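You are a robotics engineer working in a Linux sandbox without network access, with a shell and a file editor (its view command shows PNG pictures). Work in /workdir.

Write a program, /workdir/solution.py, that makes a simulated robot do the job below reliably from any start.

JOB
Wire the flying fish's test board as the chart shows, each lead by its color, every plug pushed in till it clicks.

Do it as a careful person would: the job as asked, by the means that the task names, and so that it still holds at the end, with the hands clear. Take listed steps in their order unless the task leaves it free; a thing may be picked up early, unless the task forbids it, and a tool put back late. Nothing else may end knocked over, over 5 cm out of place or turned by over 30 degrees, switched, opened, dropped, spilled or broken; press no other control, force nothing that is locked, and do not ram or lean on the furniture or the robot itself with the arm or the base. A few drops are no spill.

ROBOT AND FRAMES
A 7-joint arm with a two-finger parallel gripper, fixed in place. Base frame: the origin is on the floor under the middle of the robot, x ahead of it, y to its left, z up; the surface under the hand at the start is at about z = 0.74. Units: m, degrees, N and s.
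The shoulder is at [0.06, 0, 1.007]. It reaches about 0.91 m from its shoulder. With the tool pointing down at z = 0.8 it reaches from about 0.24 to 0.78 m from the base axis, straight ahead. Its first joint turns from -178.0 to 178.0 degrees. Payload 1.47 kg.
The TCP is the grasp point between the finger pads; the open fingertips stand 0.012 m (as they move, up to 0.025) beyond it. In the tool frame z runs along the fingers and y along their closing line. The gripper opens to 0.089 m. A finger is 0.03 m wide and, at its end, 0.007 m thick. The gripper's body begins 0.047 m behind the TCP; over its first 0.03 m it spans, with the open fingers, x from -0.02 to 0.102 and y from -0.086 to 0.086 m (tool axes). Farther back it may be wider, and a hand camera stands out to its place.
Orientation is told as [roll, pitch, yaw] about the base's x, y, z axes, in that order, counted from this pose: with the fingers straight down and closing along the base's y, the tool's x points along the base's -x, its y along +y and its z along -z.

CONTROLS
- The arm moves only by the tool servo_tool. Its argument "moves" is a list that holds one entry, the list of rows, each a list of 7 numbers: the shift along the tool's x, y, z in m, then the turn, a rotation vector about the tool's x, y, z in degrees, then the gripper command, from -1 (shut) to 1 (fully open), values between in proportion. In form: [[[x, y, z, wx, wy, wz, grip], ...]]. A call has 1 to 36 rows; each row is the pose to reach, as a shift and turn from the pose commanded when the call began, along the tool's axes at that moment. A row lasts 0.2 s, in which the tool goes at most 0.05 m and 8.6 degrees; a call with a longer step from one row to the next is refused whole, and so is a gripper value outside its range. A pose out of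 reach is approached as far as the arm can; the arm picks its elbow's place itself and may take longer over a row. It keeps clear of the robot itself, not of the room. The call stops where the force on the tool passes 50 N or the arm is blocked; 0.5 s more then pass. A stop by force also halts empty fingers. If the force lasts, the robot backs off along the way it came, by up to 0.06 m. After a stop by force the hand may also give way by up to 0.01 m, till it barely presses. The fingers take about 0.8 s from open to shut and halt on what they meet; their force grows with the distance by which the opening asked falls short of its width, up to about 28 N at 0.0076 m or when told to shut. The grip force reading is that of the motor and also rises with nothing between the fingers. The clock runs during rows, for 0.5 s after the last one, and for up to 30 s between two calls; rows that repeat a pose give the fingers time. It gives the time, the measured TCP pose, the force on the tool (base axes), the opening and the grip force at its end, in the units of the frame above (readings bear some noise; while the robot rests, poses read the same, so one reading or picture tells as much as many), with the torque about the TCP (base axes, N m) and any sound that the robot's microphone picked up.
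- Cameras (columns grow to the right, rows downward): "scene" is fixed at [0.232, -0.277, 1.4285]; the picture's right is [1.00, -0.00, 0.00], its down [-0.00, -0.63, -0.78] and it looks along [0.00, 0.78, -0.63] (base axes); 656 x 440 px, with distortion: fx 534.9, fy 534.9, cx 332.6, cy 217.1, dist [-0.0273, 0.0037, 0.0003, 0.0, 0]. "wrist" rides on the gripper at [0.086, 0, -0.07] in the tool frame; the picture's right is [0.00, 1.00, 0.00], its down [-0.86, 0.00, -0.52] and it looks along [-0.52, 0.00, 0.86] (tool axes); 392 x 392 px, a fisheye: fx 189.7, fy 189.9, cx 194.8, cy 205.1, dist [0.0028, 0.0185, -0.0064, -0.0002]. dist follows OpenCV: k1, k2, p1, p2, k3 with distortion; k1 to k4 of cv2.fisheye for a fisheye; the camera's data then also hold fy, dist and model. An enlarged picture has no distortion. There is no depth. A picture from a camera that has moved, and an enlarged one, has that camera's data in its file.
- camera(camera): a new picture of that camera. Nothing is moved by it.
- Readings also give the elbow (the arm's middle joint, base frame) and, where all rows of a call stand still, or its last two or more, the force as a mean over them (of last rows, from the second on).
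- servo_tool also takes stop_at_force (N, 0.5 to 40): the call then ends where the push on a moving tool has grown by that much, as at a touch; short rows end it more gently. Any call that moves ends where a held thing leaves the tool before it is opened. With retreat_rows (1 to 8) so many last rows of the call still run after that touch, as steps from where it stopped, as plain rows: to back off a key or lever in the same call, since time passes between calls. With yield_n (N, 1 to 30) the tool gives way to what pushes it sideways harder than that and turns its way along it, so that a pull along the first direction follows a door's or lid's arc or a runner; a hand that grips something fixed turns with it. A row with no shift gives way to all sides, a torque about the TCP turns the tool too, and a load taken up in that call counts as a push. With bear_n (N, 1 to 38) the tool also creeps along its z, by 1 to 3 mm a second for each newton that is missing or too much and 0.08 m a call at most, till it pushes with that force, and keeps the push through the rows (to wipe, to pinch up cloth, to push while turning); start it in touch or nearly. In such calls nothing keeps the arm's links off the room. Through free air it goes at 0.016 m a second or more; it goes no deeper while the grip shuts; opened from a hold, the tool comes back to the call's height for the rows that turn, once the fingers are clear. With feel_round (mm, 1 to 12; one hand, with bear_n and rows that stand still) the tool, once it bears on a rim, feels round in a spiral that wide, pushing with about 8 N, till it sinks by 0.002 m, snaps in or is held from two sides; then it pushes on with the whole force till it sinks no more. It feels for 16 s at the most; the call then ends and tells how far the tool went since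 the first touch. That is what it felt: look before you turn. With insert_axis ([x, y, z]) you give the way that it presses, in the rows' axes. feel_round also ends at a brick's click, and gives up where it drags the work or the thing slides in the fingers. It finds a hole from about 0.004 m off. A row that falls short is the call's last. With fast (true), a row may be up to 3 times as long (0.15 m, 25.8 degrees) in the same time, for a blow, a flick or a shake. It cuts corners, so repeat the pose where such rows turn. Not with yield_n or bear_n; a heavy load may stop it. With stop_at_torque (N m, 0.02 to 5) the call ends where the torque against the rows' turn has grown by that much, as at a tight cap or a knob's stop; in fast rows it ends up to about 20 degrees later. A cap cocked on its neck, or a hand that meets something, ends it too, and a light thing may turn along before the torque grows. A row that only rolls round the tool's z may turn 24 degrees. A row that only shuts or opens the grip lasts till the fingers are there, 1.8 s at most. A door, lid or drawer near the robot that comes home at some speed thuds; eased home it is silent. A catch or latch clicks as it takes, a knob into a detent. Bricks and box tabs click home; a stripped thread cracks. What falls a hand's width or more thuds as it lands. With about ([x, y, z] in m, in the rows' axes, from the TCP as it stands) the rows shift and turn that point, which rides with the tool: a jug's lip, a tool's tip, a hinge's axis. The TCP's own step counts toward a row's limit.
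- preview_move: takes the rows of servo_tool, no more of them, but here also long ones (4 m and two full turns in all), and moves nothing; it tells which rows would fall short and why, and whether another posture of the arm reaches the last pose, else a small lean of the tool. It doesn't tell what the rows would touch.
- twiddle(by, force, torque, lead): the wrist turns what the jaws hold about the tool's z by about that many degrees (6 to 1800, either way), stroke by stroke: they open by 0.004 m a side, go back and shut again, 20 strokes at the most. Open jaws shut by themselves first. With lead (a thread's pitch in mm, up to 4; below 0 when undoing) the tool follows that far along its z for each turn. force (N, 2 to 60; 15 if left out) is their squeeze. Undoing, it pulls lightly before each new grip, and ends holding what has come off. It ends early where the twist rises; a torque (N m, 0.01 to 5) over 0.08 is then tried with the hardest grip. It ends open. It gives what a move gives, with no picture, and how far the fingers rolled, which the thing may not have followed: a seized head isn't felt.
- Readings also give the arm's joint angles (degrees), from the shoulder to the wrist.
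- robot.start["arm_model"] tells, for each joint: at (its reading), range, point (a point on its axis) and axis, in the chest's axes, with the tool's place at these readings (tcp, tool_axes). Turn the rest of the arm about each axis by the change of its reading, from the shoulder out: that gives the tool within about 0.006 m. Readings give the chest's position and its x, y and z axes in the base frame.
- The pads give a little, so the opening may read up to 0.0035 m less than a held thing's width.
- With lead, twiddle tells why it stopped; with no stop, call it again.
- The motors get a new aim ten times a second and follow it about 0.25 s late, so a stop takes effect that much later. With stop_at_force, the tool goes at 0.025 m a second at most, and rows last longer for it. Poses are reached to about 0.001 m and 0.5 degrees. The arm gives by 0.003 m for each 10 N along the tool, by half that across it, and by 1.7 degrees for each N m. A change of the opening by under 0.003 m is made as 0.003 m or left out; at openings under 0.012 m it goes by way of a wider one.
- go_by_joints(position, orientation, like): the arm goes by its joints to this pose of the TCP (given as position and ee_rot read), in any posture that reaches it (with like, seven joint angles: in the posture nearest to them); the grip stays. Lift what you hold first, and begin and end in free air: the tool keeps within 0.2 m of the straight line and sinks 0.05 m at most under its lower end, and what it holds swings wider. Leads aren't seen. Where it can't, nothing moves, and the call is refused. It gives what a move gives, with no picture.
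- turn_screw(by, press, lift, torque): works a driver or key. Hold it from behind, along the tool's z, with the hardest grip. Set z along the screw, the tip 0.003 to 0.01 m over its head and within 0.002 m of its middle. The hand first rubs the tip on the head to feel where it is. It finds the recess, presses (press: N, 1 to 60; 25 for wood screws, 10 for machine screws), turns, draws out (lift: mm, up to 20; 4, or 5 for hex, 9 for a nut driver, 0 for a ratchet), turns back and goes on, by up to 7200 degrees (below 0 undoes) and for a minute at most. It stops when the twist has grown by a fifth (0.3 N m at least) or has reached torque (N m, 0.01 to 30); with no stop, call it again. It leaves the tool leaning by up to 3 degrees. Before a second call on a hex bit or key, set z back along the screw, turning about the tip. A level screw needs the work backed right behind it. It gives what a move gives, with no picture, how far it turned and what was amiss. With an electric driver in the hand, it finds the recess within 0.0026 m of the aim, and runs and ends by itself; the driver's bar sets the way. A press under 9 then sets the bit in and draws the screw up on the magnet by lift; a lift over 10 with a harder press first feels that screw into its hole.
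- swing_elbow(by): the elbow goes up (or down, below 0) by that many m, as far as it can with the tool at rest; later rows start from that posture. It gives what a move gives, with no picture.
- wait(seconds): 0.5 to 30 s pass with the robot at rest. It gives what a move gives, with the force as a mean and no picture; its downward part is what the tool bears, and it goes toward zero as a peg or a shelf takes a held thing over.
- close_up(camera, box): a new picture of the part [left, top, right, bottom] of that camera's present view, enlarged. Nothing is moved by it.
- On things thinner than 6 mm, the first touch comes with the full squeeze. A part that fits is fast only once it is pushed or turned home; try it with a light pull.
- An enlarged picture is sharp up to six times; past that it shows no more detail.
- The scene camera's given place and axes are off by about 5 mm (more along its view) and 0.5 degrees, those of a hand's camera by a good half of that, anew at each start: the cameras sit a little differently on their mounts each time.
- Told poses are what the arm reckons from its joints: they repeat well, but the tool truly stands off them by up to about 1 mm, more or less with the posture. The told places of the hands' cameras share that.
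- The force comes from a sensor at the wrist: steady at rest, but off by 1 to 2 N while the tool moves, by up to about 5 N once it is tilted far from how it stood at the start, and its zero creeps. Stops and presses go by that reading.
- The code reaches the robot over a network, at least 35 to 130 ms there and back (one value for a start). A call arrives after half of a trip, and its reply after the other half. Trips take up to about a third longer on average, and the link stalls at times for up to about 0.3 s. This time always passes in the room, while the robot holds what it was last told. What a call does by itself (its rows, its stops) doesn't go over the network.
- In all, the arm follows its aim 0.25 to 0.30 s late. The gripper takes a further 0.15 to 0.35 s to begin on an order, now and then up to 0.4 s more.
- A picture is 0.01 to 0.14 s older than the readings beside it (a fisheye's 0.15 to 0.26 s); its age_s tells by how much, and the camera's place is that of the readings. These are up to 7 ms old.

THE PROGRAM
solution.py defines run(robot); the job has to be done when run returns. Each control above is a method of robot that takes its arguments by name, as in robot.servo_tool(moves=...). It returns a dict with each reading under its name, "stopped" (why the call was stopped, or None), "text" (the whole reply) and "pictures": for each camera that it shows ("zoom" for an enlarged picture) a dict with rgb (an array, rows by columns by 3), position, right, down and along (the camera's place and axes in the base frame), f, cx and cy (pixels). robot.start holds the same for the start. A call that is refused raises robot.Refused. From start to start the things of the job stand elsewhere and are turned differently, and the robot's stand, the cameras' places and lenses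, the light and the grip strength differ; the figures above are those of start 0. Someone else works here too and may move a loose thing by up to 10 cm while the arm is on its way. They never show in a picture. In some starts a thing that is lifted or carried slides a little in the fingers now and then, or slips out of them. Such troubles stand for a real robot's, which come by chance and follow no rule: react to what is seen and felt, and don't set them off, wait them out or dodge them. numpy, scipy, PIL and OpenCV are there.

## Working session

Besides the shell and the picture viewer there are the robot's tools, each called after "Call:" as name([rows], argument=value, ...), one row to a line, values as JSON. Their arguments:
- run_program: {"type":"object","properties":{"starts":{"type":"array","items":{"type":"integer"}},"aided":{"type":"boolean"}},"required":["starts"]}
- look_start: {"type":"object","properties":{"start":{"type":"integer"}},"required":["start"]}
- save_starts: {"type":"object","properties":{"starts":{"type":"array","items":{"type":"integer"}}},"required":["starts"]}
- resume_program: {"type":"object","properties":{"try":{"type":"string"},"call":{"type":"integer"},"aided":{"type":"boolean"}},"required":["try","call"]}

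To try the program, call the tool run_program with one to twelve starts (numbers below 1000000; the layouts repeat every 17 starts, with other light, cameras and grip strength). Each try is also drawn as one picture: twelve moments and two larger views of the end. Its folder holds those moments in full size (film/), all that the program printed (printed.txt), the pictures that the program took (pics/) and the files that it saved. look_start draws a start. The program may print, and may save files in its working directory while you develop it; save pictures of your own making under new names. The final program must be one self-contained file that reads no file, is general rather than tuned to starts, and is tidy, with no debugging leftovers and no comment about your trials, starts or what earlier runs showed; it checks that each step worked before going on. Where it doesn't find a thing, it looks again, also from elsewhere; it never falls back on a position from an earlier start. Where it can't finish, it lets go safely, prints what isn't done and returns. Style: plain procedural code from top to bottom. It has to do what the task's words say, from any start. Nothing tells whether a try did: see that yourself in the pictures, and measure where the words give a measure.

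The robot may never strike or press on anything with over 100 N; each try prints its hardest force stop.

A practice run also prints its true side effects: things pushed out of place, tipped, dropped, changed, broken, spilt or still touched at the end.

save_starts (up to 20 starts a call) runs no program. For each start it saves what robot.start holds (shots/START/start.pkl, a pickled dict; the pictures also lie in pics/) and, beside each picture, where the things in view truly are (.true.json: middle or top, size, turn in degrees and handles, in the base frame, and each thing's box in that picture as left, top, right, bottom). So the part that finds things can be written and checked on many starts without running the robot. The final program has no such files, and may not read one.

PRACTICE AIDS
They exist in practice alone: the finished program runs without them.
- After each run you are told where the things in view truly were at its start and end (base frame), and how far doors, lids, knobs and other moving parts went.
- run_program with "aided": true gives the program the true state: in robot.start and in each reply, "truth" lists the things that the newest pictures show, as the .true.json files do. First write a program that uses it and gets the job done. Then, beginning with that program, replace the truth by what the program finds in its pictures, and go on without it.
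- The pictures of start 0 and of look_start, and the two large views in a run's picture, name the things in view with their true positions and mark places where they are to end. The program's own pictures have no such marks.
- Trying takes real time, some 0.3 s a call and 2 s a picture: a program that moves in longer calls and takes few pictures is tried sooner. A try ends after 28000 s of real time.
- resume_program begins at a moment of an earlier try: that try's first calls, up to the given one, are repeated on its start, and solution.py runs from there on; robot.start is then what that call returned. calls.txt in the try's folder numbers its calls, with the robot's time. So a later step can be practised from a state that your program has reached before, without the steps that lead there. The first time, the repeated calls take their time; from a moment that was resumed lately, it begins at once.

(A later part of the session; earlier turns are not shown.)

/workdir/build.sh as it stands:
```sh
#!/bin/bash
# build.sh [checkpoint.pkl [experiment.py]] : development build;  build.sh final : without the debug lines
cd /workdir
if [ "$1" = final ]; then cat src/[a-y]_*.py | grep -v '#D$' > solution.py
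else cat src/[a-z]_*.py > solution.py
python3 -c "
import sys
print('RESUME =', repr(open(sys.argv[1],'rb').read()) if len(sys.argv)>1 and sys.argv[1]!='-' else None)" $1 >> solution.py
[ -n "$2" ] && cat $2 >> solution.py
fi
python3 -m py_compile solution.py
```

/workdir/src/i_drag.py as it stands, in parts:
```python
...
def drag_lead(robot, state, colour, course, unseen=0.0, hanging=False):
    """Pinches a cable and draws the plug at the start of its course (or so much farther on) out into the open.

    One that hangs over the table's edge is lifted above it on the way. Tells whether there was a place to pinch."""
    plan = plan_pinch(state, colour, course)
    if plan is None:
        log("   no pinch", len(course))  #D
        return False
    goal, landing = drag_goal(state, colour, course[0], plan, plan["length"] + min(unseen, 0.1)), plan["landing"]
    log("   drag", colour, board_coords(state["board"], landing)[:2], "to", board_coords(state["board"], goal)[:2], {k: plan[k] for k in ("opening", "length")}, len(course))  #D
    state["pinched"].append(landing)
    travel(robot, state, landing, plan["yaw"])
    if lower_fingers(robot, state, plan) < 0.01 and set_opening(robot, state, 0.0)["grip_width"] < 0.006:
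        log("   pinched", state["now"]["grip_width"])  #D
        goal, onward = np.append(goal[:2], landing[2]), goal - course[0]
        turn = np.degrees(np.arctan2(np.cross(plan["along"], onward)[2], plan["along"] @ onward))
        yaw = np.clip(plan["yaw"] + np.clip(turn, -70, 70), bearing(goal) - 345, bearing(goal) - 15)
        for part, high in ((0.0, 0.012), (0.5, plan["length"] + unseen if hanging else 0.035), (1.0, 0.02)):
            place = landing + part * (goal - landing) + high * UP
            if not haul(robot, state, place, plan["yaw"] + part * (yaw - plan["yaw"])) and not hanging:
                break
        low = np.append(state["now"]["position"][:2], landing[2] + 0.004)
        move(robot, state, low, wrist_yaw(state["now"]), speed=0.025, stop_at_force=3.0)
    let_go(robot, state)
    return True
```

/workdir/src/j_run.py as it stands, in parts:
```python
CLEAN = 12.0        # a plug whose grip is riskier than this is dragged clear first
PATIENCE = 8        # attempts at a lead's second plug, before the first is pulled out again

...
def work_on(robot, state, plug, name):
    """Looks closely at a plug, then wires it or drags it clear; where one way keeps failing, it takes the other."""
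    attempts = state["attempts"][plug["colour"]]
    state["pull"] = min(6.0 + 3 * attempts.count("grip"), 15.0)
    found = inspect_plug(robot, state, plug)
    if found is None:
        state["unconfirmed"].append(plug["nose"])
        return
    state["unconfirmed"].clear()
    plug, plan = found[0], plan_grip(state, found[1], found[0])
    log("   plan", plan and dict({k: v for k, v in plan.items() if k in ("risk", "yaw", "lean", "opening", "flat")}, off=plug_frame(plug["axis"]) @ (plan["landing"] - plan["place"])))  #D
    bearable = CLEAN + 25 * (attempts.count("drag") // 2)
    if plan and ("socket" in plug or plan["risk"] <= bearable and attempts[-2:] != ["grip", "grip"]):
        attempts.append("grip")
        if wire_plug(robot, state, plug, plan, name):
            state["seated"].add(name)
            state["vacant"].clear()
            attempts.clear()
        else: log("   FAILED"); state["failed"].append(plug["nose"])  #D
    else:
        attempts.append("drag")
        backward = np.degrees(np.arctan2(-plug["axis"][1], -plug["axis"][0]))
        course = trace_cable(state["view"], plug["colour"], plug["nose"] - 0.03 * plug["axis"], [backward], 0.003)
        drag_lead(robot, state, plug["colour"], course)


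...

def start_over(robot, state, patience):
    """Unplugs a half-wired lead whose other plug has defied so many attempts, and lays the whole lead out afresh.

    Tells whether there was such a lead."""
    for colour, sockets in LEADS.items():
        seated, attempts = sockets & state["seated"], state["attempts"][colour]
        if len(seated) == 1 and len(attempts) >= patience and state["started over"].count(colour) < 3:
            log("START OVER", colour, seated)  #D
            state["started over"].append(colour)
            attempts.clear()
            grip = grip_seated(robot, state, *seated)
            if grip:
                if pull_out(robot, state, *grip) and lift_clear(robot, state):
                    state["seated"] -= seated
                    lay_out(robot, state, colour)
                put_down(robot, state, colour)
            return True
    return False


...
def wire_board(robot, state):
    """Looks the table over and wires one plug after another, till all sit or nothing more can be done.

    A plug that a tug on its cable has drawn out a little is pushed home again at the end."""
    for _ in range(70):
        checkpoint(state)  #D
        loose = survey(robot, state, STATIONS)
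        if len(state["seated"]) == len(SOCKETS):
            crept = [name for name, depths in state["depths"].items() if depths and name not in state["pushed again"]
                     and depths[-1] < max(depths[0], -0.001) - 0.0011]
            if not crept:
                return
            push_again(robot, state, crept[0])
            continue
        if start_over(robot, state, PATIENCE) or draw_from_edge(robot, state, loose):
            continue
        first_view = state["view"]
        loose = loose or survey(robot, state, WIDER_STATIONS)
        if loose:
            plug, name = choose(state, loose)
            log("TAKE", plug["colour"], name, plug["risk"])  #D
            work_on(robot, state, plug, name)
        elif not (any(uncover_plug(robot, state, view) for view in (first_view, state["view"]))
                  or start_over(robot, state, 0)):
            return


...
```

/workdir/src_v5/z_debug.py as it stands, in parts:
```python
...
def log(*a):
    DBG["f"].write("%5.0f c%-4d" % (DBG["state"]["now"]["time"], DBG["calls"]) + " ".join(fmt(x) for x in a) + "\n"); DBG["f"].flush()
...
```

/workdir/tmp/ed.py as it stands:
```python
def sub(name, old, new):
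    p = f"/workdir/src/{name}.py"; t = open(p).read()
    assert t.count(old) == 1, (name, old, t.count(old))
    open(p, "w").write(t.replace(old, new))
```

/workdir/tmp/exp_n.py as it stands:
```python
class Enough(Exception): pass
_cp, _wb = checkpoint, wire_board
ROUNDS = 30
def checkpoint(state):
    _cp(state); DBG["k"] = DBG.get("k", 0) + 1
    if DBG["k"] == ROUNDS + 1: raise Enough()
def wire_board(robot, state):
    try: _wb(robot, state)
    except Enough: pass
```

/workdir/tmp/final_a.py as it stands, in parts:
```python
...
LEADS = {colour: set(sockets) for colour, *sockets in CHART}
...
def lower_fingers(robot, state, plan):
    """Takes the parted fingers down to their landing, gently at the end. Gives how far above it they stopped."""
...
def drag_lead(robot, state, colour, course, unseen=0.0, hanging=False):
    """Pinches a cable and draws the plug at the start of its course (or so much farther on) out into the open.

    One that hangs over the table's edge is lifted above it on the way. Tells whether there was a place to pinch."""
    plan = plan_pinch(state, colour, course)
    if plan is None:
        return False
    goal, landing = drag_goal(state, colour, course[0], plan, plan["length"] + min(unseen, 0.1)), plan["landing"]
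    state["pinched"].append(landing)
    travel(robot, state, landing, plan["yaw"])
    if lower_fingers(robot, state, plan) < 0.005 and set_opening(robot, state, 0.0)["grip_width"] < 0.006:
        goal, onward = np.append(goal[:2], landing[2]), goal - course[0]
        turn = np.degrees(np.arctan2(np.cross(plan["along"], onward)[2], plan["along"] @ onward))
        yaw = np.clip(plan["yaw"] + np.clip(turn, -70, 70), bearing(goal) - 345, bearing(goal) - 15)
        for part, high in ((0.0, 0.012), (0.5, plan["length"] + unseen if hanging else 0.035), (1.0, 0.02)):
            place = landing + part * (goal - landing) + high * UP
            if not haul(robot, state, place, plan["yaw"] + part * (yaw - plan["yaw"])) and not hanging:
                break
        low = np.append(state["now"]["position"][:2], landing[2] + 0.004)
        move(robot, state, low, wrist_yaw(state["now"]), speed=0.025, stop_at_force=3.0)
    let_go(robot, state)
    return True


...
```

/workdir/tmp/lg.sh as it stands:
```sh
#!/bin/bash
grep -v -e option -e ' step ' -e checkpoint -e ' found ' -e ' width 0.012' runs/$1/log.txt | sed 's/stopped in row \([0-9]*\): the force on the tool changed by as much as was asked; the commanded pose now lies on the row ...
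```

```bash
cd /workdir && python3 - <<'EOF'
exec(open('tmp/ed.py').read())
sub("i_drag", "if lower_fingers(robot, state, plan) < 0.01 and", "if lower_fingers(robot, state, plan) < 0.005 and")
sub("j_run", "PATIENCE = 8 ", "PATIENCE = 5 ")
EOF
for s in 123 140 157 174 191 208; do echo == $s; python3 - <<EOF
import re
L=open('runs/034_start$s/log.txt').read().split('\n')
out=[]
for l in L:
    if 'TAKE' in l: out.append(l.split()[3][:3]+':')
    elif ' drag ' in l: out[-1]+='d'
    elif 'no pinch' in l: out[-1]+='n'
    elif 'pinched' in l: out[-1]+='p' if float(l.split()[-1])>0.001 else '0'
    elif 'CLICK' in l: out[-1]+='C'
    elif 'FAILED' in l: out[-1]+='F'
    elif 'lay out' in l: out[-1]+='L'
    elif 'thud' in l: out[-1]+='T'
    elif 'pop' in l and 'HEARD' in l: out[-1]+='P'
    elif 'CLING' in l: out[-1]+='c'
    elif 'not seen' in l: out[-1]+='?'
    elif 'PUSH AGAIN' in l: out.append('again')
print(' '.join(out))
EOF
done; grep -A16 'c693 ' runs/034_start157/log.txt | grep -v option | cut -c1-200 | head -20; tmp/lg.sh 034_start208 130 | sed 's/score.*//; s/filled.*//' | grep -B7 FAILED | grep -v -e swung | head -70
```

```text
== 123
red:C bla:C bla:C red:C yel:C yel:C blu:dp blu:dp gre:dp gre:dp gre:C gre:C blu:C blu:d blu:dp blu:dp blu:dp blu:F blu:C again
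== 140
red:C bla:C bla:C red:C gre:dp yel:C yel:C gre:dp blu:dp blu:dp gre:dp gre:C gre:C blu:dp blu:F blu:LF blu:dp blu:C blu:d0 blu:dp blu:dp blu:C
== 157
red:C bla:C bla:C red:C yel:C yel:C blu:dp blu:dp gre:dp gre:C gre:dp gre:dp gre:dp gre:dp gre:dp gre:dp gre:C blu:LF blu:C blu:dp blu:dp blu:TF blu:LF blu:dp blu:C again
== 174
red:C bla:C bla:C red:C yel:C yel:C gre:dpc gre:dpcc gre:C gre:C blu:dp blu:LF blu:C blu:dp blu:dp blu:d0 blu:dp blu:dp blu:C
== 191
red:C bla:C bla:C red:C yel:C yel:C blu:dp blu:dp gre:dp gre:C gre:dp gre:dp gre:C blu:LF blu:C blu:dpT blu:dp blu:LF blu:C again
== 208
red:C bla:C bla:C red:C yel:C yel:C gre:dpc gre:dp gre:C gre:C blu:dp blu:F blu:F blu:d0 blu:LF blu:LF blu:dp blu:C blu:dp blu:F blu:n blu:LF blu:C
 1247 c693    found blue [1.271 0.827]
 1247 c693 TAKE blue RECEIVER 2 14.2
 1255 c697    fit blue [0.2013 -0.1774 0.0078] [-0.948 0.2773 -0.1570] score 1.394 filled 1.000 [0.4075 0.2734] err [0.0013 -0.0011 0.0003] tilt 81
 1255 c697    plan {risk:25.0, yaw:-16.3, lean:[0 0.0000 0.0000], opening:0.0195, flat:True, off:[0.0356 0.0013 0.0057]}
 1262 c701    down [0.0005 -0.0004 0.0043] True [0.700 0.1000 1.400] -0.0003
 1266 c704    HEARD thud
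 1273 c704    FAILED
 1273 c704 checkpoint
 1282 c710    found blue [1.142 0.839 0.828]
 1282 c710 TAKE blue RECEIVER 2 20.6
 1290 c714    fit blue [0.2708 -0.1317 0.0068] [0.5961 -0.803 -0.0114] score 1.311 filled 1.000 [0.4889 0.2720] err [-0.0026 -0.0008 0.0000] tilt 90
 1290 c714    plan {risk:17.5, yaw:-233.4, lean:[0 0.0000 0.0000], opening:0.0195, flat:True, off:[0.0360 -0.0013 0.0004]}
 1298 c718    down [0.0004 0.0002 0.0010] True [0.700 -0.2000 0.700] -0.0003
 1301 c720    slid [-0.0005 -0.0002 -0.0008] False [0.800 -0.2000 0.5000]
 1302 c721    width 0.0124 [0.5000 -0.1000 0.3000]
 1313 c724    in hand [10.4 -0.783 20.9] tip 34.6 filled 0.0000 edges 0.3794 gap -10.1 err [0.0075 0.0017 -0.0173] tilt 90
 1333 c728    lay out [0.2004 -0.1189 0.3487] [1.300 -0.3000 -2.5] [0.4500 -0.1500 0.0450]
c419 down [0.0004 -0.0001 0.0041] True [-0.5 0.2 1.500] -0
c420 pinched 0.0023
c433 TAKE blue TAIL 15.4
c439 fit blue [-0.1626 -0.2437 0.0054] [-0.788 -0.6152 -0.0326] [0.4975 0.2863] err [-0.0022 -0.0001 -0.0007]
c439 plan {risk:10.3, yaw:38.0, lean:[0 0 0], opening:0.0220, flat:True, off:[0.0120 0 0.0004]}
c442 down [0.0001 0.0004 0.0121] True [0 0.1 0.3] -0.0004
c445 FAILED
c452 socket SWITCH OUT True -0.0008 0.4966 0.4480
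c452 TAKE blue TAIL 13.8
c458 fit blue [-0.1562 -0.2360 0.0053] [-0.707 -0.705 -0.0538] [0.4750 0.2579] err [-0.0015 0.0006 -0.0005]
c458 plan {risk:7.6, yaw:44.9, lean:[0 0 0], opening:0.0220, flat:True, off:[0.0060 0 0.0003]}
c461 down [0.0003 0.0008 0.0112] True [-0.3 0.1 1.400] -0.0004
c464 FAILED
--
c495 TAKE blue TAIL 15.3
c500 fit blue [-0.1558 -0.2092 0.0057] [-0.4614 -0.886 -0.0421] [0.4200 0.2534] err [-0.0014 0.0008 -0.0002] tilt 89
c500 plan {risk:14.1, yaw:62.5, lean:[0 0 0], opening:0.0195, flat:True, off:[0.0240 -0.0012 0.0010]}
c506 slid [-0.0002 -0.0002 0.0007] False [-0.1 -0.1 0.2]
c511 in hand [11.0 0.903 23.6] tip -3.3 edges 0.3422 gap -1.582 err [-0.0037 -0.0016 -0.0041] tilt 91
c516 lay out [0.2004 -0.1199 0.4310] [0 0.1 -0.1] [0.4507 -0.1500 0.0450]
c519 put down at [0.4500 -0.1500 0.0060]
c526 FAILED
--
c537 fit blue [0.4543 -0.1451 0.0057] [0.776 -0.6284 -0.0504] [0.4466 0.2531] err [0.0006 0 -0.0011] tilt 88
c537 plan {risk:11.0, yaw:-219.0, lean:[0 0 0], opening:0.0220, flat:True, off:[0.0180 0 0.0009]}
c543 slid [-0.0004 0.0002 -0.0003] False [0.1 0 0]
c548 in hand [13.0 0.741 22.1] tip 33.8 
c553 lay out [0.2007 -0.1195 0.4300] [-0.2 0.1 -0.4] [0.4502 -0.1500 0.0450]
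c556 put down at [0.4630 -0.1650 0.0060]
c563 FAILED
--
c643 down [0.0003 0 0.0041] True [-0.2 0.1 1.] 0.0004
c644 pinched 0.0020
c657 TAKE blue RECEIVER 2 12.2
c661 fit blue [0.1663 -0.1632 0.0063] [0.927 0.3746 -0.0331] [0.4177 0.2281] err [-0.0004 -0.0012 -0.0007]
c661 plan {risk:10.6, yaw:-158.0, lean:[0 0 0], opening:0.0220, flat:True, off:[0.0180 -0 0.0006]}
c665 down [0.0009 0.0006 0.0038] True [-0.4 -0.1 1.400] 0
c668 FAILED
--
c688 fit blue [0.1696 -0.1675 0.0057] [0.900 0.4360 -0.0252] [0.4096 0.2244] err [-0.0001 -0.0017 -0.0004]
c688 plan {risk:13.3, yaw:-154.1, lean:[0 0 0], opening:0.0195, flat:True, off:[0.0240 -0.0013 0.0006]}
c694 slid [-0.0003 0.0002 0.0004] False [0.2 0.2 -0.1]
c699 in hand [20.3 0.964 21.5] tip 20.8 
c704 lay out [0.2007 -0.1192 0.4020] [0.700 0.4 -4.1] [0.4500 -0.1500 0.0450]
c707 put down at [0.4490 -0.1500 0.0060]
c714 FAILED
```

```bash
cd /workdir && python3 - <<'EOF'
import glob
for f in sorted(glob.glob('runs/0[123][0-9]_start*/log.txt')):
    if not (f.startswith('runs/034') or f.startswith('runs/024') or f.startswith('runs/01')): continue
    att={}; seat={}; cur=None; res=[]
    for l in open(f):
        w=l.split()
        if 'TAKE' in l and len(w)>3: cur=w[3]; att.setdefault(cur,''); 
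        elif cur and ' plan ' in l: att[cur]+='N' if 'plan None' in l else '.'
        elif cur and 'CLICK' in l:
            seat[cur]=seat.get(cur,0)+1
            if seat[cur]==2 and ('N' in att[cur] or len(att[cur])>4): res.append(cur+':'+att[cur])
            att[cur]=''
    if res: print(f[5:-8], res)
EOF
```

```text
016_start0 ['black:N.....']
018_start14 ['green:.....']
018_start21 ['blue:......']
019_start39 ['yellow:...N.']
019_start49 ['yellow:.N..']
019_start52 ['green:.N.']
019_start65 ['green:......']
024_start45 ['green:N.']
034_start123 ['blue:......']
034_start157 ['green:.......', 'blue:......']
034_start174 ['blue:..NNN.']
034_start191 ['blue:.N..']
034_start208 ['blue:.....']
```

```bash
cd /workdir && python3 - <<'EOF'
exec(open('tmp/ed.py').read())
sub("j_run", "PATIENCE = 5        # attempts at a lead's second plug, before the first is pulled out again\n", "")
sub("j_run", """    bearable = CLEAN + 25 * (attempts.count("drag") // 2)
""", """    bearable = CLEAN + 25 * ((len(attempts) - attempts.count("grip")) // 2)
""")
sub("j_run", """        attempts.append("drag")
        backward""", """        attempts.append("drag" if plan else "no room to grip")
        backward""")
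sub("j_run", '''def start_over(robot, state, patience):
    """Unplugs a half-wired lead whose other plug has defied so many attempts, and lays the whole lead out afresh.

    Tells whether there was such a lead."""
    for colour, sockets in LEADS.items():
        seated, attempts = sockets & state["seated"], state["attempts"][colour]
        if len(seated) == 1 and len(attempts) >= patience and state["started over"].count(colour) < 3:
''', '''def start_over(robot, state, last_resort=False):
    """Unplugs a half-wired lead whose other plug stays out of reach, and lays the whole lead out afresh.

    Tells whether there was such a lead."""
    for colour, sockets in LEADS.items():
        seated, attempts = sockets & state["seated"], state["attempts"][colour]
        stuck = last_resort or attempts.count("no room to grip") >= 3 or len(attempts) >= 10
        if stuck and len(seated) == 1 and state["started over"].count(colour) < 3:
''')
sub("j_run", "start_over(robot, state, PATIENCE)", "start_over(robot, state)")
sub("j_run", "start_over(robot, state, 0)", "start_over(robot, state, last_resort=True)")
EOF
diff -r src_v5 src; ./build.sh runs/034_start123/cp491.pkl tmp/exp_n.py
```

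```text
diff -r src_v5/j_run.py src/j_run.py
74c74
<     bearable = CLEAN + 25 * (attempts.count("drag") // 2)
---
>     bearable = CLEAN + 25 * ((len(attempts) - attempts.count("grip")) // 2)
83c83
<         attempts.append("drag")
---
>         attempts.append("drag" if plan else "no room to grip")
89,90c89,90
< def push_again(robot, state, name):
<     """Grips a seated plug where it sits and pushes it in as far as it goes."""
---
> def grip_seated(robot, state, name):
>     """Grips a plug where it sits in its socket. Gives the force's zero and the TCP's place with it home, or None."""
94c94,105
<     log("PUSH AGAIN", name, state["depths"][name], plan)  #D
---
>     if plan is None:
>         return None
>     zero = np.array(travel(robot, state, plan["landing"], plan["yaw"])["ft_force"])
>     if grip_plug(robot, state, plan):
>         return zero, plan["place"] + 0.002 * inward
>     let_go(robot, state)
>     return None
> 
> 
> def push_again(robot, state, name):
>     """Pushes a seated plug in as far as it goes."""
>     log("PUSH AGAIN", name, state["depths"][name])  #D
96,99c107,110
<     if plan:
<         zero = np.array(travel(robot, state, plan["landing"], plan["yaw"])["ft_force"])
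<         if grip_plug(robot, state, plan) and not push_home(robot, state, zero, plan["place"] + 0.002 * inward):
<             ease_off(robot, state, zero)
---
>     grip = grip_seated(robot, state, name)
>     if grip:
>         if not push_home(robot, state, *grip):
>             ease_off(robot, state, grip[0])
102a114,134
> def start_over(robot, state, last_resort=False):
>     """Unplugs a half-wired lead whose other plug stays out of reach, and lays the whole lead out afresh.
> 
>     Tells whether there was such a lead."""
>     for colour, sockets in LEADS.items():
>         seated, attempts = sockets & state["seated"], state["attempts"][colour]
>         stuck = last_resort or attempts.count("no room to grip") >= 3 or len(attempts) >= 10
>         if stuck and len(seated) == 1 and state["started over"].count(colour) < 3:
>             log("START OVER", colour, seated)  #D
>             state["started over"].append(colour)
>             attempts.clear()
>             grip = grip_seated(robot, state, *seated)
>             if grip:
>                 if pull_out(robot, state, *grip) and lift_clear(robot, state):
>                     state["seated"] -= seated
>                     lay_out(robot, state, colour)
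>                 put_down(robot, state, colour)
>             return True
>     return False
> 
> 
151c183
<         if draw_from_edge(robot, state, loose):
---
>         if start_over(robot, state) or draw_from_edge(robot, state, loose):
159c191,192
<         elif not any(uncover_plug(robot, state, view) for view in (first_view, state["view"])):
---
>         elif not (any(uncover_plug(robot, state, view) for view in (first_view, state["view"]))
>                   or start_over(robot, state, last_resort=True)):
171c204
<              "pushed again": set(), "depths": {name: [] for name in SOCKETS},
---
>              "pushed again": set(), "started over": [], "depths": {name: [] for name in SOCKETS},
```

Call:
resume_program(try="033_start123", call=506, aided=true)

```text
start 123: the program ran to its end; ended at 1345 s after 256 calls; force stops 0; side effects: none; picture: runs/038_start123/film.png
truly, at the start (base frame, m): red lead middle [0.221, 0.491, 0.743]; red plug middle [0.306, 0.422, 0.746], turned -103.0 degrees; red plug middle [0.318, 0.474, 0.746], turned -103.0 degrees; black lead middle [0.341, 0.445, 0.743]; black plug middle [0.25, 0.503, 0.746], turned 39.0 degrees; black plug middle [0.292, 0.537, 0.746], turned 39.0 degrees; yellow lead middle [0.643, 0.238, 0.743]; yellow plug middle [0.543, 0.274, 0.746], turned 55.0 degrees; yellow plug middle [0.574, 0.319, 0.746], turned 55.0 degrees; blue lead middle [0.366, 0.38, 0.753]; blue plug middle [0.348, 0.351, 0.746], turned -167.0 degrees; blue plug middle [0.4, 0.364, 0.746], turned -167.0 degrees; green lead middle [0.612, 0.312, 0.743]; green plug middle [0.657, 0.222, 0.746], turned -147.0 degrees; green plug middle [0.703, 0.251, 0.746], turned -147.0 degrees
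truly, at the end (base frame, m): red lead middle [0.277, 0.564, 0.757]; red plug middle [0.386, 0.592, 0.774], turned -45.0 degrees; red plug middle [0.333, 0.644, 0.774], turned -45.0 degrees; black lead middle [0.381, 0.458, 0.755]; black plug middle [0.415, 0.563, 0.774], turned -45.0 degrees; black plug middle [0.471, 0.507, 0.774], turned -45.0 degrees; yellow lead middle [0.518, 0.362, 0.763]; yellow plug middle [0.5, 0.478, 0.774], turned -43.0 degrees; yellow plug middle [0.664, 0.312, 0.774], turned -48.0 degrees; blue lead middle [0.499, 0.35, 0.767]; blue plug middle [0.527, 0.45, 0.774], turned -47.0 degrees; blue plug middle [0.612, 0.365, 0.774], turned -44.0 degrees; green lead middle [0.57, 0.309, 0.76]; green plug middle [0.717, 0.26, 0.774], turned -49.0 degrees; green plug middle [0.555, 0.422, 0.774], turned -48.0 degrees
All ten plugs are in.
failed attempts 0 drags 10
```

```bash
cd /workdir; tmp/lg.sh 038_start123 110 | sed 's/score.*//; s/filled.*//' | grep -v -e ' fit ' -e swung
```

```text
c498 TAKE blue RECEIVER 2 35.0
c502 plan None
c502 drag blue [0.1631 -0.0440] to [0.0300 -0.1800] {opening:0.0120, length:0.0480} 83
c507 down [0.0001 0.0003 0.0059] True [0.2 -0.4 0.6] -0.0001
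c517 TAKE blue RECEIVER 2 35.0
c521 plan None
c521 drag blue [0.1607 -0.0447] to [0.0300 -0.1800] {opening:0.0120, length:0.0480} 83
c526 down [0.0001 0.0004 0.0050] True [0.5 -0.2 0.2] -0.0001
c536 TAKE blue RECEIVER 2 35.0
c540 plan None
c540 drag blue [0.1617 -0.0437] to [0.0300 -0.1800] {opening:0.0120, length:0.0480} 83
c545 down [0.0002 0.0007 0.0053] True [0.3 -0.2 -0.1] -0.0001
c555 START OVER blue {'TAIL'}
c564 HEARD pop
c572 lay out [0.2024 -0.1201 0.4299] [0.6 -0.3 -0.6] [0.4521 -0.1500 0.0450]
c575 put down at [0.4520 -0.1500 0.0060]
c588 TAKE blue RECEIVER 2 0
c592 plan {risk:0, yaw:-223.1, lean:[0 0 0], opening:0.0220, flat:True, off:[0 0 0]}
c596 down [0.0002 -0.0004 0.0010] True [0.4 -0.5 0.3] 0.0003
c601 in hand [22.5 -0.1502 19.7] tip -0.769 edges 0.6339 gap 0.4937 err [-0.0003 0.0001 -0.0007] tilt 88
c616 CLICK RECEIVER 2 [0.6048 -0.2494 0.1791]
c626 TAKE blue TAIL 35.0
c631 plan {risk:168.4, yaw:-296.9, lean:[0 -13.8 0], opening:0.0225, flat:False, off:[-0 0.0027 -0]}
c631 drag blue [0.1436 -0.1040] to [-0.0100 -0.1200] {opening:0.0120, length:0.1480} 67
c637 pinched 0.0029
c644 CLING [2.0 -0.700 -2.1] [-0.0085 -0.1221 0.1471]
c652 TAKE blue TAIL 35.0
c656 plan {risk:127.8, yaw:-203.1, lean:[0 0 0], opening:0.0220, flat:True, off:[0.0179 0 0.0015]}
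c656 drag blue [0.0949 -0.1053] to [0.0500 -0.1800] {opening:0.0180, length:0.0360} 73
c661 down [-0.0001 0 0.0010] True [1.200 -0.6 0.1] -0.0003
c662 pinched 0.0023
c664 haul stopped TOUCH4 [3.7 0.6 -0.6] 0.0023 [0.0190 0.0038 -0.0085]
c665 haul stopped TOUCH3 [4.5 0.900 -0.800] 0.0023 [0.0166 0.0036 -0.0030]
c666 haul stopped TOUCH2 [4.9 1.300 -0.900] 0.0023 [0.0161 0.0035 0]
c670 CLING [2.8 0.700 -2.6] [0.0833 -0.1259 0.1061]
c678 TAKE blue TAIL 35.0
c682 plan {risk:127.0, yaw:-153.3, lean:[0 0 0], opening:0.0250, flat:True, off:[0.0120 0.0015 -0.0001]}
c682 drag blue [0.0406 -0.1273] to [-0.0400 -0.1800] {opening:0.0180, length:0.0920} 74
c687 down [0 0.0010 0.0012] True [0.800 -0.900 0.2] -0.0003
c688 pinched 0.0017
c691 haul stopped TOUCH5 [4.1 -1. -0.1] 0.0017 [0.0202 -0.0032 0.0067]
c692 haul stopped TOUCH3 [5.7 -0.700 0] 0.0017 [0.0150 -0.0030 0.0044]
c693 haul stopped TOUCH2 [5.8 -0.700 -0.1] 0.0017 [0.0147 -0.0019 0.0049]
c696 SHORT [-0.0027 -0.0016 -0.0026] 0.2 [43.8 18.6 12.7 120.1 -5.6 42.8 74.1]
c698 CLING [3.5 -0.2 -1.500] [-0.0265 -0.1690 0.1062]
c706 TAKE blue TAIL 0
c710 plan {risk:0, yaw:-178.7, lean:[0 0 0], opening:0.0220, flat:True, off:[0 0 0]}
c715 width 0.0133 [1. -0.6 -0.4]
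c718 in hand [21.7 0.0547 18.3] tip 1.006 edges 0.6641 gap 1.262 err [-0.0003 -0.0002 0.0001]
c736 CLICK TAIL [0.6632 0.1118 0.843]
```

```bash
cd /workdir && ./build.sh final && python3 tmp/lint.py; cp -r src src_v6 && cp solution.py tmp/final_b.py && wc -l solution.py && grep -n -e 'log(' -e 'pickle' -e 'open(' -e '#D' -e truth solution.py | grep -v 'np.log' ; awk 'length>120' solution.py | wc -l; diff tmp/final_a.py solution.py | grep -c '^[<>]'; sed -n '/^def grip_seated/,/^def draw_from_edge/p' solution.py; sed -n '/^def wire_board/,$p' solution.py
```

```text
unused top set()
once: ['model', 'fisheye', 'fy', 'maxiter', 'xyz', 'z', 'joint angles', 'zoom', 'scene', 'snap', 'text', ' if missing else ']
1228 solution.py
285:# Each lead's tint against the table: log(red / green), and log(red and green / blue).
0
54
def grip_seated(robot, state, name):
    """Grips a plug where it sits in its socket. Gives the force's zero and the TCP's place with it home, or None."""
    colour, inward = next(colour for colour in LEADS if name in LEADS[colour]), heading(state["board"]["angle"] + 90)
    plug = {"colour": colour, "nose": socket_point(state, name, -0.002), "axis": inward, "socket": name}
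    plan = plan_grip(dict(state, seated=state["seated"] - {name}), state["view"], plug)
    if plan is None:
        return None
    zero = np.array(travel(robot, state, plan["landing"], plan["yaw"])["ft_force"])
    if grip_plug(robot, state, plan):
        return zero, plan["place"] + 0.002 * inward
    let_go(robot, state)
    return None


def push_again(robot, state, name):
    """Pushes a seated plug in as far as it goes."""
    state["pushed again"].add(name)
    grip = grip_seated(robot, state, name)
    if grip:
        if not push_home(robot, state, *grip):
            ease_off(robot, state, grip[0])
        let_go(robot, state)


def start_over(robot, state, last_resort=False):
    """Unplugs a half-wired lead whose other plug stays out of reach, and lays the whole lead out afresh.

    Tells whether there was such a lead."""
    for colour, sockets in LEADS.items():
        seated, attempts = sockets & state["seated"], state["attempts"][colour]
        stuck = last_resort or attempts.count("no room to grip") >= 3 or len(attempts) >= 10
        if stuck and len(seated) == 1 and state["started over"].count(colour) < 3:
            state["started over"].append(colour)
            attempts.clear()
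            grip = grip_seated(robot, state, *seated)
            if grip:
                if pull_out(robot, state, *grip) and lift_clear(robot, state):
                    state["seated"] -= seated
                    lay_out(robot, state, colour)
                put_down(robot, state, colour)
            return True
    return False


def draw_from_edge(robot, state, loose):
def wire_board(robot, state):
    """Looks the table over and wires one plug after another, till all sit or nothing more can be done.

    A plug that a tug on its cable has drawn out a little is pushed home again at the end."""
    for _ in range(70):
        loose = survey(robot, state, STATIONS)
        if len(state["seated"]) == len(SOCKETS):
            crept = [name for name, depths in state["depths"].items() if depths and name not in state["pushed again"]
                     and depths[-1] < max(depths[0], -0.001) - 0.0011]
            if not crept:
                return
            push_again(robot, state, crept[0])
            continue
        if start_over(robot, state) or draw_from_edge(robot, state, loose):
            continue
        first_view = state["view"]
        loose = loose or survey(robot, state, WIDER_STATIONS)
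        if loose:
            plug, name = choose(state, loose)
            work_on(robot, state, plug, name)
        elif not (any(uncover_plug(robot, state, view) for view in (first_view, state["view"]))
                  or start_over(robot, state, last_resort=True)):
            return


def run(robot):
    start = robot.start
    axes, camera = tool_axes(start), start["pictures"]["wrist"]
    mount = dict(camera, position=axes.T @ (camera["position"] - start["position"]),
                 **{name: axes.T @ camera[name] for name in ("right", "down", "along")})
    state = {"now": start, "opening": 0.0, "pull": 6.0, "mount": mount, "board": {"origin": 0.74 * UP},
             "seated": set(), "vacant": set(), "unconfirmed": [], "pinched": [], "socket errors": [],
             "pushed again": set(), "started over": [], "depths": {name: [] for name in SOCKETS},
             "attempts": {colour: [] for colour in LEADS}}
    try:
        if locate_board(robot, state):
            wire_board(robot, state)
            place, yaw = board_point(state["board"], 0.08, -0.1, 0.38), state["board"]["angle"] - 90
            travel(robot, state, camera_over(place, yaw), yaw_in_range(yaw, place))
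    except robot.Refused as refusal:
        print("A call was refused:", refusal)
        let_go(robot, state)
    missing = [name for name in SOCKETS if name not in state["seated"]]
    print("Not done: no plug in " + ", ".join(missing) + "." if missing else "All ten plugs are in.")
```

Call:
run_program(starts=[221,222,223,224,225,226,227,228,229], aided=false)

```text
start 221: the program ran to its end; ended at 740 s after 463 calls; force stops 0; side effects: none; picture: runs/039_start221/film.png
truly, at the start (base frame, m): red lead middle [0.0, 0.576, 0.743]; red plug middle [0.058, 0.487, 0.746], turned -132.0 degrees; red plug middle [0.094, 0.526, 0.746], turned -132.0 degrees; black lead middle [0.237, 0.484, 0.743]; black plug middle [0.158, 0.554, 0.746], turned 33.0 degrees; black plug middle [0.202, 0.584, 0.746], turned 31.0 degrees; yellow lead middle [0.404, 0.177, 0.743]; yellow plug middle [0.317, 0.238, 0.746], turned 41.0 degrees; yellow plug middle [0.358, 0.273, 0.746], turned 41.0 degrees; blue lead middle [0.184, 0.534, 0.743]; blue plug middle [0.265, 0.466, 0.746], turned -115.0 degrees; blue plug middle [0.288, 0.514, 0.746], turned -117.0 degrees; green lead middle [0.313, 0.444, 0.746]; green plug middle [0.308, 0.388, 0.746], turned -154.0 degrees; green plug middle [0.357, 0.412, 0.746], turned -154.0 degrees
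truly, at the end (base frame, m): red lead middle [0.071, 0.624, 0.755]; red plug middle [0.173, 0.663, 0.774], turned -46.0 degrees; red plug middle [0.121, 0.715, 0.774], turned -45.0 degrees; black lead middle [0.168, 0.545, 0.76]; black plug middle [0.202, 0.634, 0.774], turned -48.0 degrees; black plug middle [0.258, 0.577, 0.774], turned -45.0 degrees; yellow lead middle [0.314, 0.409, 0.757]; yellow plug middle [0.287, 0.549, 0.774], turned -45.0 degrees; yellow plug middle [0.453, 0.383, 0.774], turned -45.0 degrees; blue lead middle [0.279, 0.457, 0.761]; blue plug middle [0.401, 0.436, 0.774], turned -45.0 degrees; blue plug middle [0.316, 0.521, 0.774], turned -45.0 degrees; green lead middle [0.398, 0.381, 0.764]; green plug middle [0.507, 0.33, 0.774], turned -46.0 degrees; green plug middle [0.344, 0.492, 0.774], turned -44.0 degrees
All ten plugs are in.

start 222: the program ran to its end; ended at 723 s after 451 calls; force stops 0; side effects: none; picture: runs/039_start222/film.png
truly, at the start (base frame, m): red lead middle [0.176, 0.449, 0.743]; red plug middle [0.198, 0.345, 0.746], turned -153.0 degrees; red plug middle [0.247, 0.369, 0.746], turned -153.0 degrees; black lead middle [0.411, 0.366, 0.743]; black plug middle [0.316, 0.414, 0.746], turned 48.0 degrees; black plug middle [0.352, 0.455, 0.746], turned 49.0 degrees; yellow lead middle [0.538, 0.025, 0.743]; yellow plug middle [0.469, 0.105, 0.746], turned 26.0 degrees; yellow plug middle [0.517, 0.129, 0.746], turned 26.0 degrees; blue lead middle [0.323, 0.263, 0.743]; blue plug middle [0.399, 0.188, 0.746], turned -120.0 degrees; blue plug middle [0.426, 0.235, 0.746], turned -120.0 degrees; green lead middle [0.479, 0.275, 0.743]; green plug middle [0.522, 0.203, 0.746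], turned -155.0 degrees; green plug middle [0.571, 0.226, 0.746], turned -155.0 degrees
truly, at the end (base frame, m): red lead middle [0.216, 0.477, 0.757]; red plug middle [0.315, 0.521, 0.774], turned -45.0 degrees; red plug middle [0.262, 0.574, 0.774], turned -45.0 degrees; black lead middle [0.303, 0.391, 0.757]; black plug middle [0.344, 0.491, 0.774], turned -45.0 degrees; black plug middle [0.4, 0.436, 0.774], turned -45.0 degrees; yellow lead middle [0.455, 0.267, 0.756]; yellow plug middle [0.429, 0.408, 0.774], turned -45.0 degrees; yellow plug middle [0.595, 0.242, 0.774], turned -46.0 degrees; blue lead middle [0.432, 0.27, 0.757]; blue plug middle [0.542, 0.294, 0.774], turned -45.0 degrees; blue plug middle [0.457, 0.379, 0.774], turned -45.0 degrees; green lead middle [0.51, 0.215, 0.752]; green plug middle [0.647, 0.188, 0.774], turned -46.0 degrees; green plug middle [0.486, 0.351, 0.774], turned -44.0 degrees
All ten plugs are in.

start 223: the program ran to its end; ended at 832 s after 509 calls; force stops 0; side effects: none; picture: runs/039_start223/film.png
truly, at the start (base frame, m): red lead middle [0.023, 0.574, 0.743]; red plug middle [0.102, 0.504, 0.746], turned -117.0 degrees; red plug middle [0.127, 0.552, 0.746], turned -117.0 degrees; black lead middle [0.262, 0.512, 0.744]; black plug middle [0.222, 0.558, 0.746], turned 20.0 degrees; black plug middle [0.273, 0.577, 0.746], turned 20.0 degrees; yellow lead middle [0.458, 0.237, 0.743]; yellow plug middle [0.378, 0.3, 0.746], turned 45.0 degrees; yellow plug middle [0.416, 0.339, 0.746], turned 45.0 degrees; blue lead middle [0.278, 0.476, 0.748]; blue plug middle [0.314, 0.489, 0.746], turned -130.0 degrees; blue plug middle [0.348, 0.53, 0.746], turned -129.0 degrees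; green lead middle [0.397, 0.344, 0.743]; green plug middle [0.433, 0.241, 0.746], turned -141.0 degrees; green plug middle [0.474, 0.275, 0.746], turned -141.0 degrees
truly, at the end (base frame, m): red lead middle [0.145, 0.618, 0.757]; red plug middle [0.244, 0.663, 0.774], turned -45.0 degrees; red plug middle [0.191, 0.715, 0.774], turned -45.0 degrees; black lead middle [0.26, 0.566, 0.766]; black plug middle [0.273, 0.633, 0.774], turned -45.0 degrees; black plug middle [0.33, 0.577, 0.773], turned -44.0 degrees; yellow lead middle [0.388, 0.406, 0.755]; yellow plug middle [0.358, 0.549, 0.774], turned -44.0 degrees; yellow plug middle [0.524, 0.383, 0.774], turned -45.0 degrees; blue lead middle [0.44, 0.429, 0.763]; blue plug middle [0.471, 0.436, 0.774], turned -45.0 degrees; blue plug middle [0.386, 0.52, 0.774], turned -45.0 degrees; green lead middle [0.462, 0.378, 0.768]; green plug middle [0.577, 0.329, 0.774], turned -45.0 degrees; green plug middle [0.414, 0.492, 0.774], turned -44.0 degrees
All ten plugs are in.

start 224: the program ran to its end; ended at 727 s after 447 calls; force stops 0; side effects: none; picture: runs/039_start224/film.png
truly, at the start (base frame, m): red lead middle [0.204, 0.5, 0.743]; red plug middle [0.233, 0.398, 0.746], turned -150.0 degrees; red plug middle [0.28, 0.425, 0.746], turned -150.0 degrees; black lead middle [0.382, 0.422, 0.743]; black plug middle [0.305, 0.495, 0.746], turned 34.0 degrees; black plug middle [0.351, 0.523, 0.746], turned 32.0 degrees; yellow lead middle [0.581, 0.136, 0.743]; yellow plug middle [0.479, 0.164, 0.746], turned 60.0 degrees; yellow plug middle [0.506, 0.211, 0.746], turned 60.0 degrees; blue lead middle [0.371, 0.362, 0.743]; blue plug middle [0.405, 0.261, 0.746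], turned -147.0 degrees; blue plug middle [0.45, 0.292, 0.746], turned -148.0 degrees; green lead middle [0.581, 0.288, 0.743]; green plug middle [0.594, 0.189, 0.746], turned -168.0 degrees; green plug middle [0.647, 0.2, 0.746], turned -168.0 degrees
truly, at the end (base frame, m): red lead middle [0.251, 0.513, 0.757]; red plug middle [0.349, 0.556, 0.774], turned -45.0 degrees; red plug middle [0.297, 0.609, 0.774], turned -45.0 degrees; black lead middle [0.369, 0.412, 0.759]; black plug middle [0.38, 0.527, 0.774], turned -44.0 degrees; black plug middle [0.435, 0.471, 0.774], turned -45.0 degrees; yellow lead middle [0.489, 0.308, 0.761]; yellow plug middle [0.464, 0.443, 0.774], turned -45.0 degrees; yellow plug middle [0.631, 0.277, 0.774], turned -45.0 degrees; blue lead middle [0.452, 0.328, 0.756]; blue plug middle [0.577, 0.33, 0.774], turned -45.0 degrees; blue plug middle [0.492, 0.415, 0.774], turned -45.0 degrees; green lead middle [0.539, 0.254, 0.757]; green plug middle [0.683, 0.224, 0.774], turned -46.0 degrees; green plug middle [0.52, 0.386, 0.774], turned -44.0 degrees
All ten plugs are in.

start 225: the program ran to its end; ended at 1473 s after 827 calls; force stops 0; side effects: none; picture: runs/039_start225/film.png
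truly, at the start (base frame, m): red lead middle [0.221, 0.491, 0.743]; red plug middle [0.306, 0.422, 0.746], turned -103.0 degrees; red plug middle [0.318, 0.474, 0.746], turned -103.0 degrees; black lead middle [0.341, 0.445, 0.743]; black plug middle [0.25, 0.503, 0.746], turned 39.0 degrees; black plug middle [0.292, 0.537, 0.746], turned 39.0 degrees; yellow lead middle [0.643, 0.238, 0.743]; yellow plug middle [0.543, 0.274, 0.746], turned 55.0 degrees; yellow plug middle [0.574, 0.319, 0.746], turned 55.0 degrees; blue lead middle [0.366, 0.38, 0.753]; blue plug middle [0.348, 0.351, 0.746], turned -167.0 degrees; blue plug middle [0.4, 0.364, 0.746], turned -167.0 degrees; green lead middle [0.612, 0.312, 0.743]; green plug middle [0.657, 0.222, 0.746], turned -147.0 degrees; green plug middle [0.703, 0.251, 0.746], turned -147.0 degrees
truly, at the end (base frame, m): red lead middle [0.277, 0.563, 0.757]; red plug middle [0.385, 0.592, 0.774], turned -45.0 degrees; red plug middle [0.333, 0.644, 0.774], turned -45.0 degrees; black lead middle [0.381, 0.458, 0.755]; black plug middle [0.415, 0.563, 0.774], turned -45.0 degrees; black plug middle [0.471, 0.507, 0.774], turned -45.0 degrees; yellow lead middle [0.524, 0.339, 0.756]; yellow plug middle [0.499, 0.479, 0.774], turned -46.0 degrees; yellow plug middle [0.665, 0.312, 0.774], turned -46.0 degrees; blue lead middle [0.521, 0.409, 0.772]; blue plug middle [0.611, 0.364, 0.774], turned -46.0 degrees; blue plug middle [0.526, 0.448, 0.774], turned -44.0 degrees; green lead middle [0.581, 0.285, 0.76]; green plug middle [0.718, 0.259, 0.774], turned -46.0 degrees; green plug middle [0.556, 0.422, 0.773], turned -45.0 degrees
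All ten plugs are in.

start 226: the program ran to its end; ended at 786 s after 495 calls; force stops 0; side effects: none; picture: runs/039_start226/film.png
truly, at the start (base frame, m): red lead middle [0.08, 0.437, 0.743]; red plug middle [0.127, 0.335, 0.746], turned -147.0 degrees; red plug middle [0.156, 0.374, 0.746], turned -147.0 degrees; black lead middle [0.205, 0.462, 0.743]; black plug middle [0.107, 0.502, 0.746], turned 54.0 degrees; black plug middle [0.14, 0.545, 0.746], turned 53.0 degrees; yellow lead middle [0.389, 0.159, 0.743]; yellow plug middle [0.295, 0.207, 0.746], turned 48.0 degrees; yellow plug middle [0.331, 0.247, 0.746], turned 48.0 degrees; blue lead middle [0.179, 0.451, 0.743]; blue plug middle [0.267, 0.39, 0.746], turned -113.0 degrees; blue plug middle [0.285, 0.44, 0.746], turned -110.0 degrees; green lead middle [0.38, 0.319, 0.743]; green plug middle [0.404, 0.215, 0.746], turned -153.0 degrees; green plug middle [0.452, 0.24, 0.746], turned -153.0 degrees
truly, at the end (base frame, m): red lead middle [0.087, 0.633, 0.755]; red plug middle [0.173, 0.592, 0.774], turned -46.0 degrees; red plug middle [0.121, 0.645, 0.774], turned -45.0 degrees; black lead middle [0.206, 0.45, 0.758]; black plug middle [0.203, 0.562, 0.774], turned -44.0 degrees; black plug middle [0.259, 0.507, 0.774], turned -45.0 degrees; yellow lead middle [0.312, 0.343, 0.76]; yellow plug middle [0.287, 0.478, 0.774], turned -45.0 degrees; yellow plug middle [0.454, 0.312, 0.774], turned -45.0 degrees; blue lead middle [0.279, 0.354, 0.753]; blue plug middle [0.4, 0.366, 0.774], turned -46.0 degrees; blue plug middle [0.316, 0.45, 0.774], turned -45.0 degrees; green lead middle [0.366, 0.282, 0.757]; green plug middle [0.506, 0.259, 0.774], turned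 -45.0 degrees; green plug middle [0.344, 0.422, 0.774], turned -44.0 degrees
All ten plugs are in.

start 227: the program ran to its end; ended at 740 s after 455 calls; force stops 0; side effects: none; picture: runs/039_start227/film.png
truly, at the start (base frame, m): red lead middle [-0.01, 0.6, 0.743]; red plug middle [0.061, 0.521, 0.746], turned -126.0 degrees; red plug middle [0.089, 0.564, 0.746], turned -124.0 degrees; black lead middle [0.229, 0.501, 0.743]; black plug middle [0.148, 0.57, 0.746], turned 35.0 degrees; black plug middle [0.193, 0.601, 0.746], turned 35.0 degrees; yellow lead middle [0.365, 0.226, 0.743]; yellow plug middle [0.269, 0.272, 0.746], turned 50.0 degrees; yellow plug middle [0.303, 0.313, 0.746], turned 50.0 degrees; blue lead middle [0.103, 0.492, 0.743]; blue plug middle [0.161, 0.403, 0.746], turned -132.0 degrees; blue plug middle [0.198, 0.443, 0.746], turned -132.0 degrees; green lead middle [0.353, 0.378, 0.743]; green plug middle [0.412, 0.29, 0.746], turned -132.0 degrees; green plug middle [0.448, 0.33, 0.746], turned -132.0 degrees
truly, at the end (base frame, m): red lead middle [0.074, 0.62, 0.756]; red plug middle [0.173, 0.662, 0.774], turned -45.0 degrees; red plug middle [0.121, 0.715, 0.774], turned -45.0 degrees; black lead middle [0.239, 0.525, 0.772]; black plug middle [0.203, 0.633, 0.774], turned -44.0 degrees; black plug middle [0.259, 0.577, 0.774], turned -42.0 degrees; yellow lead middle [0.314, 0.408, 0.757]; yellow plug middle [0.287, 0.549, 0.773], turned -45.0 degrees; yellow plug middle [0.453, 0.383, 0.774], turned -45.0 degrees; blue lead middle [0.287, 0.409, 0.757]; blue plug middle [0.4, 0.435, 0.774], turned -45.0 degrees; blue plug middle [0.315, 0.52, 0.774], turned -45.0 degrees; green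 lead middle [0.366, 0.353, 0.757]; green plug middle [0.506, 0.33, 0.774], turned -45.0 degrees; green plug middle [0.344, 0.493, 0.774], turned -45.0 degrees
All ten plugs are in.

start 228: the program ran to its end; ended at 934 s after 546 calls; force stops 0; side effects: none; picture: runs/039_start228/film.png
truly, at the start (base frame, m): red lead middle [0.245, 0.451, 0.743]; red plug middle [0.294, 0.364, 0.746], turned -146.0 degrees; red plug middle [0.339, 0.395, 0.746], turned -146.0 degrees; black lead middle [0.354, 0.416, 0.745]; black plug middle [0.244, 0.424, 0.746], turned 50.0 degrees; black plug middle [0.279, 0.465, 0.746], turned 50.0 degrees; yellow lead middle [0.516, 0.139, 0.743]; yellow plug middle [0.425, 0.194, 0.746], turned 44.0 degrees; yellow plug middle [0.464, 0.231, 0.746], turned 44.0 degrees; blue lead middle [0.286, 0.352, 0.743]; blue plug middle [0.367, 0.284, 0.746], turned -116.0 degrees; blue plug middle [0.391, 0.332, 0.746], turned -116.0 degrees; green lead middle [0.475, 0.302, 0.743]; green plug middle [0.534, 0.214, 0.746], turned -132.0 degrees; green plug middle [0.57, 0.254, 0.746], turned -132.0 degrees
truly, at the end (base frame, m): red lead middle [0.268, 0.59, 0.76]; red plug middle [0.314, 0.592, 0.774], turned -46.0 degrees; red plug middle [0.262, 0.644, 0.774], turned -45.0 degrees; black lead middle [0.309, 0.472, 0.758]; black plug middle [0.345, 0.562, 0.774], turned -45.0 degrees; black plug middle [0.4, 0.506, 0.774], turned -46.0 degrees; yellow lead middle [0.455, 0.337, 0.761]; yellow plug middle [0.429, 0.478, 0.774], turned -45.0 degrees; yellow plug middle [0.595, 0.312, 0.774], turned -45.0 degrees; blue lead middle [0.426, 0.341, 0.756]; blue plug middle [0.541, 0.365, 0.774], turned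 -45.0 degrees; blue plug middle [0.457, 0.45, 0.774], turned -45.0 degrees; green lead middle [0.504, 0.292, 0.757]; green plug middle [0.648, 0.259, 0.774], turned -45.0 degrees; green plug middle [0.485, 0.421, 0.774], turned -44.0 degrees
All ten plugs are in.

start 229: the program ran to its end; ended at 684 s after 418 calls; force stops 0; side effects: none; picture: runs/039_start229/film.png
truly, at the start (base frame, m): red lead middle [0.063, 0.471, 0.743]; red plug middle [0.147, 0.406, 0.746], turned -113.0 degrees; red plug middle [0.168, 0.455, 0.746], turned -113.0 degrees; black lead middle [0.261, 0.479, 0.743]; black plug middle [0.175, 0.54, 0.746], turned 40.0 degrees; black plug middle [0.216, 0.575, 0.746], turned 40.0 degrees; yellow lead middle [0.409, 0.123, 0.743]; yellow plug middle [0.336, 0.201, 0.746], turned 28.0 degrees; yellow plug middle [0.383, 0.226, 0.746], turned 29.0 degrees; blue lead middle [0.274, 0.404, 0.744]; blue plug middle [0.286, 0.299, 0.746], turned -159.0 degrees; blue plug middle [0.337, 0.318, 0.746], turned -160.0 degrees; green lead middle [0.36, 0.368, 0.743]; green plug middle [0.409, 0.27, 0.746], turned -128.0 degrees; green plug middle [0.443, 0.312, 0.746], turned -128.0 degrees; wiring chart middle [0.571, 0.68, 0.873], turned -52.0 degrees
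truly, at the end (base frame, m): red lead middle [0.146, 0.548, 0.757]; red plug middle [0.244, 0.592, 0.774], turned -45.0 degrees; red plug middle [0.191, 0.644, 0.774], turned -45.0 degrees; black lead middle [0.287, 0.463, 0.755]; black plug middle [0.274, 0.562, 0.774], turned -45.0 degrees; black plug middle [0.329, 0.506, 0.774], turned -45.0 degrees; yellow lead middle [0.384, 0.336, 0.762]; yellow plug middle [0.357, 0.478, 0.774], turned -45.0 degrees; yellow plug middle [0.524, 0.312, 0.774], turned -45.0 degrees; blue lead middle [0.358, 0.34, 0.756]; blue plug middle [0.471, 0.365, 0.774], turned -45.0 degrees; blue plug middle [0.387, 0.45, 0.774], turned -45.0 degrees; green lead middle [0.439, 0.286, 0.76]; green plug middle [0.577, 0.259, 0.774], turned -45.0 degrees; green plug middle [0.414, 0.421, 0.774], turned -44.0 degrees
All ten plugs are in.
```

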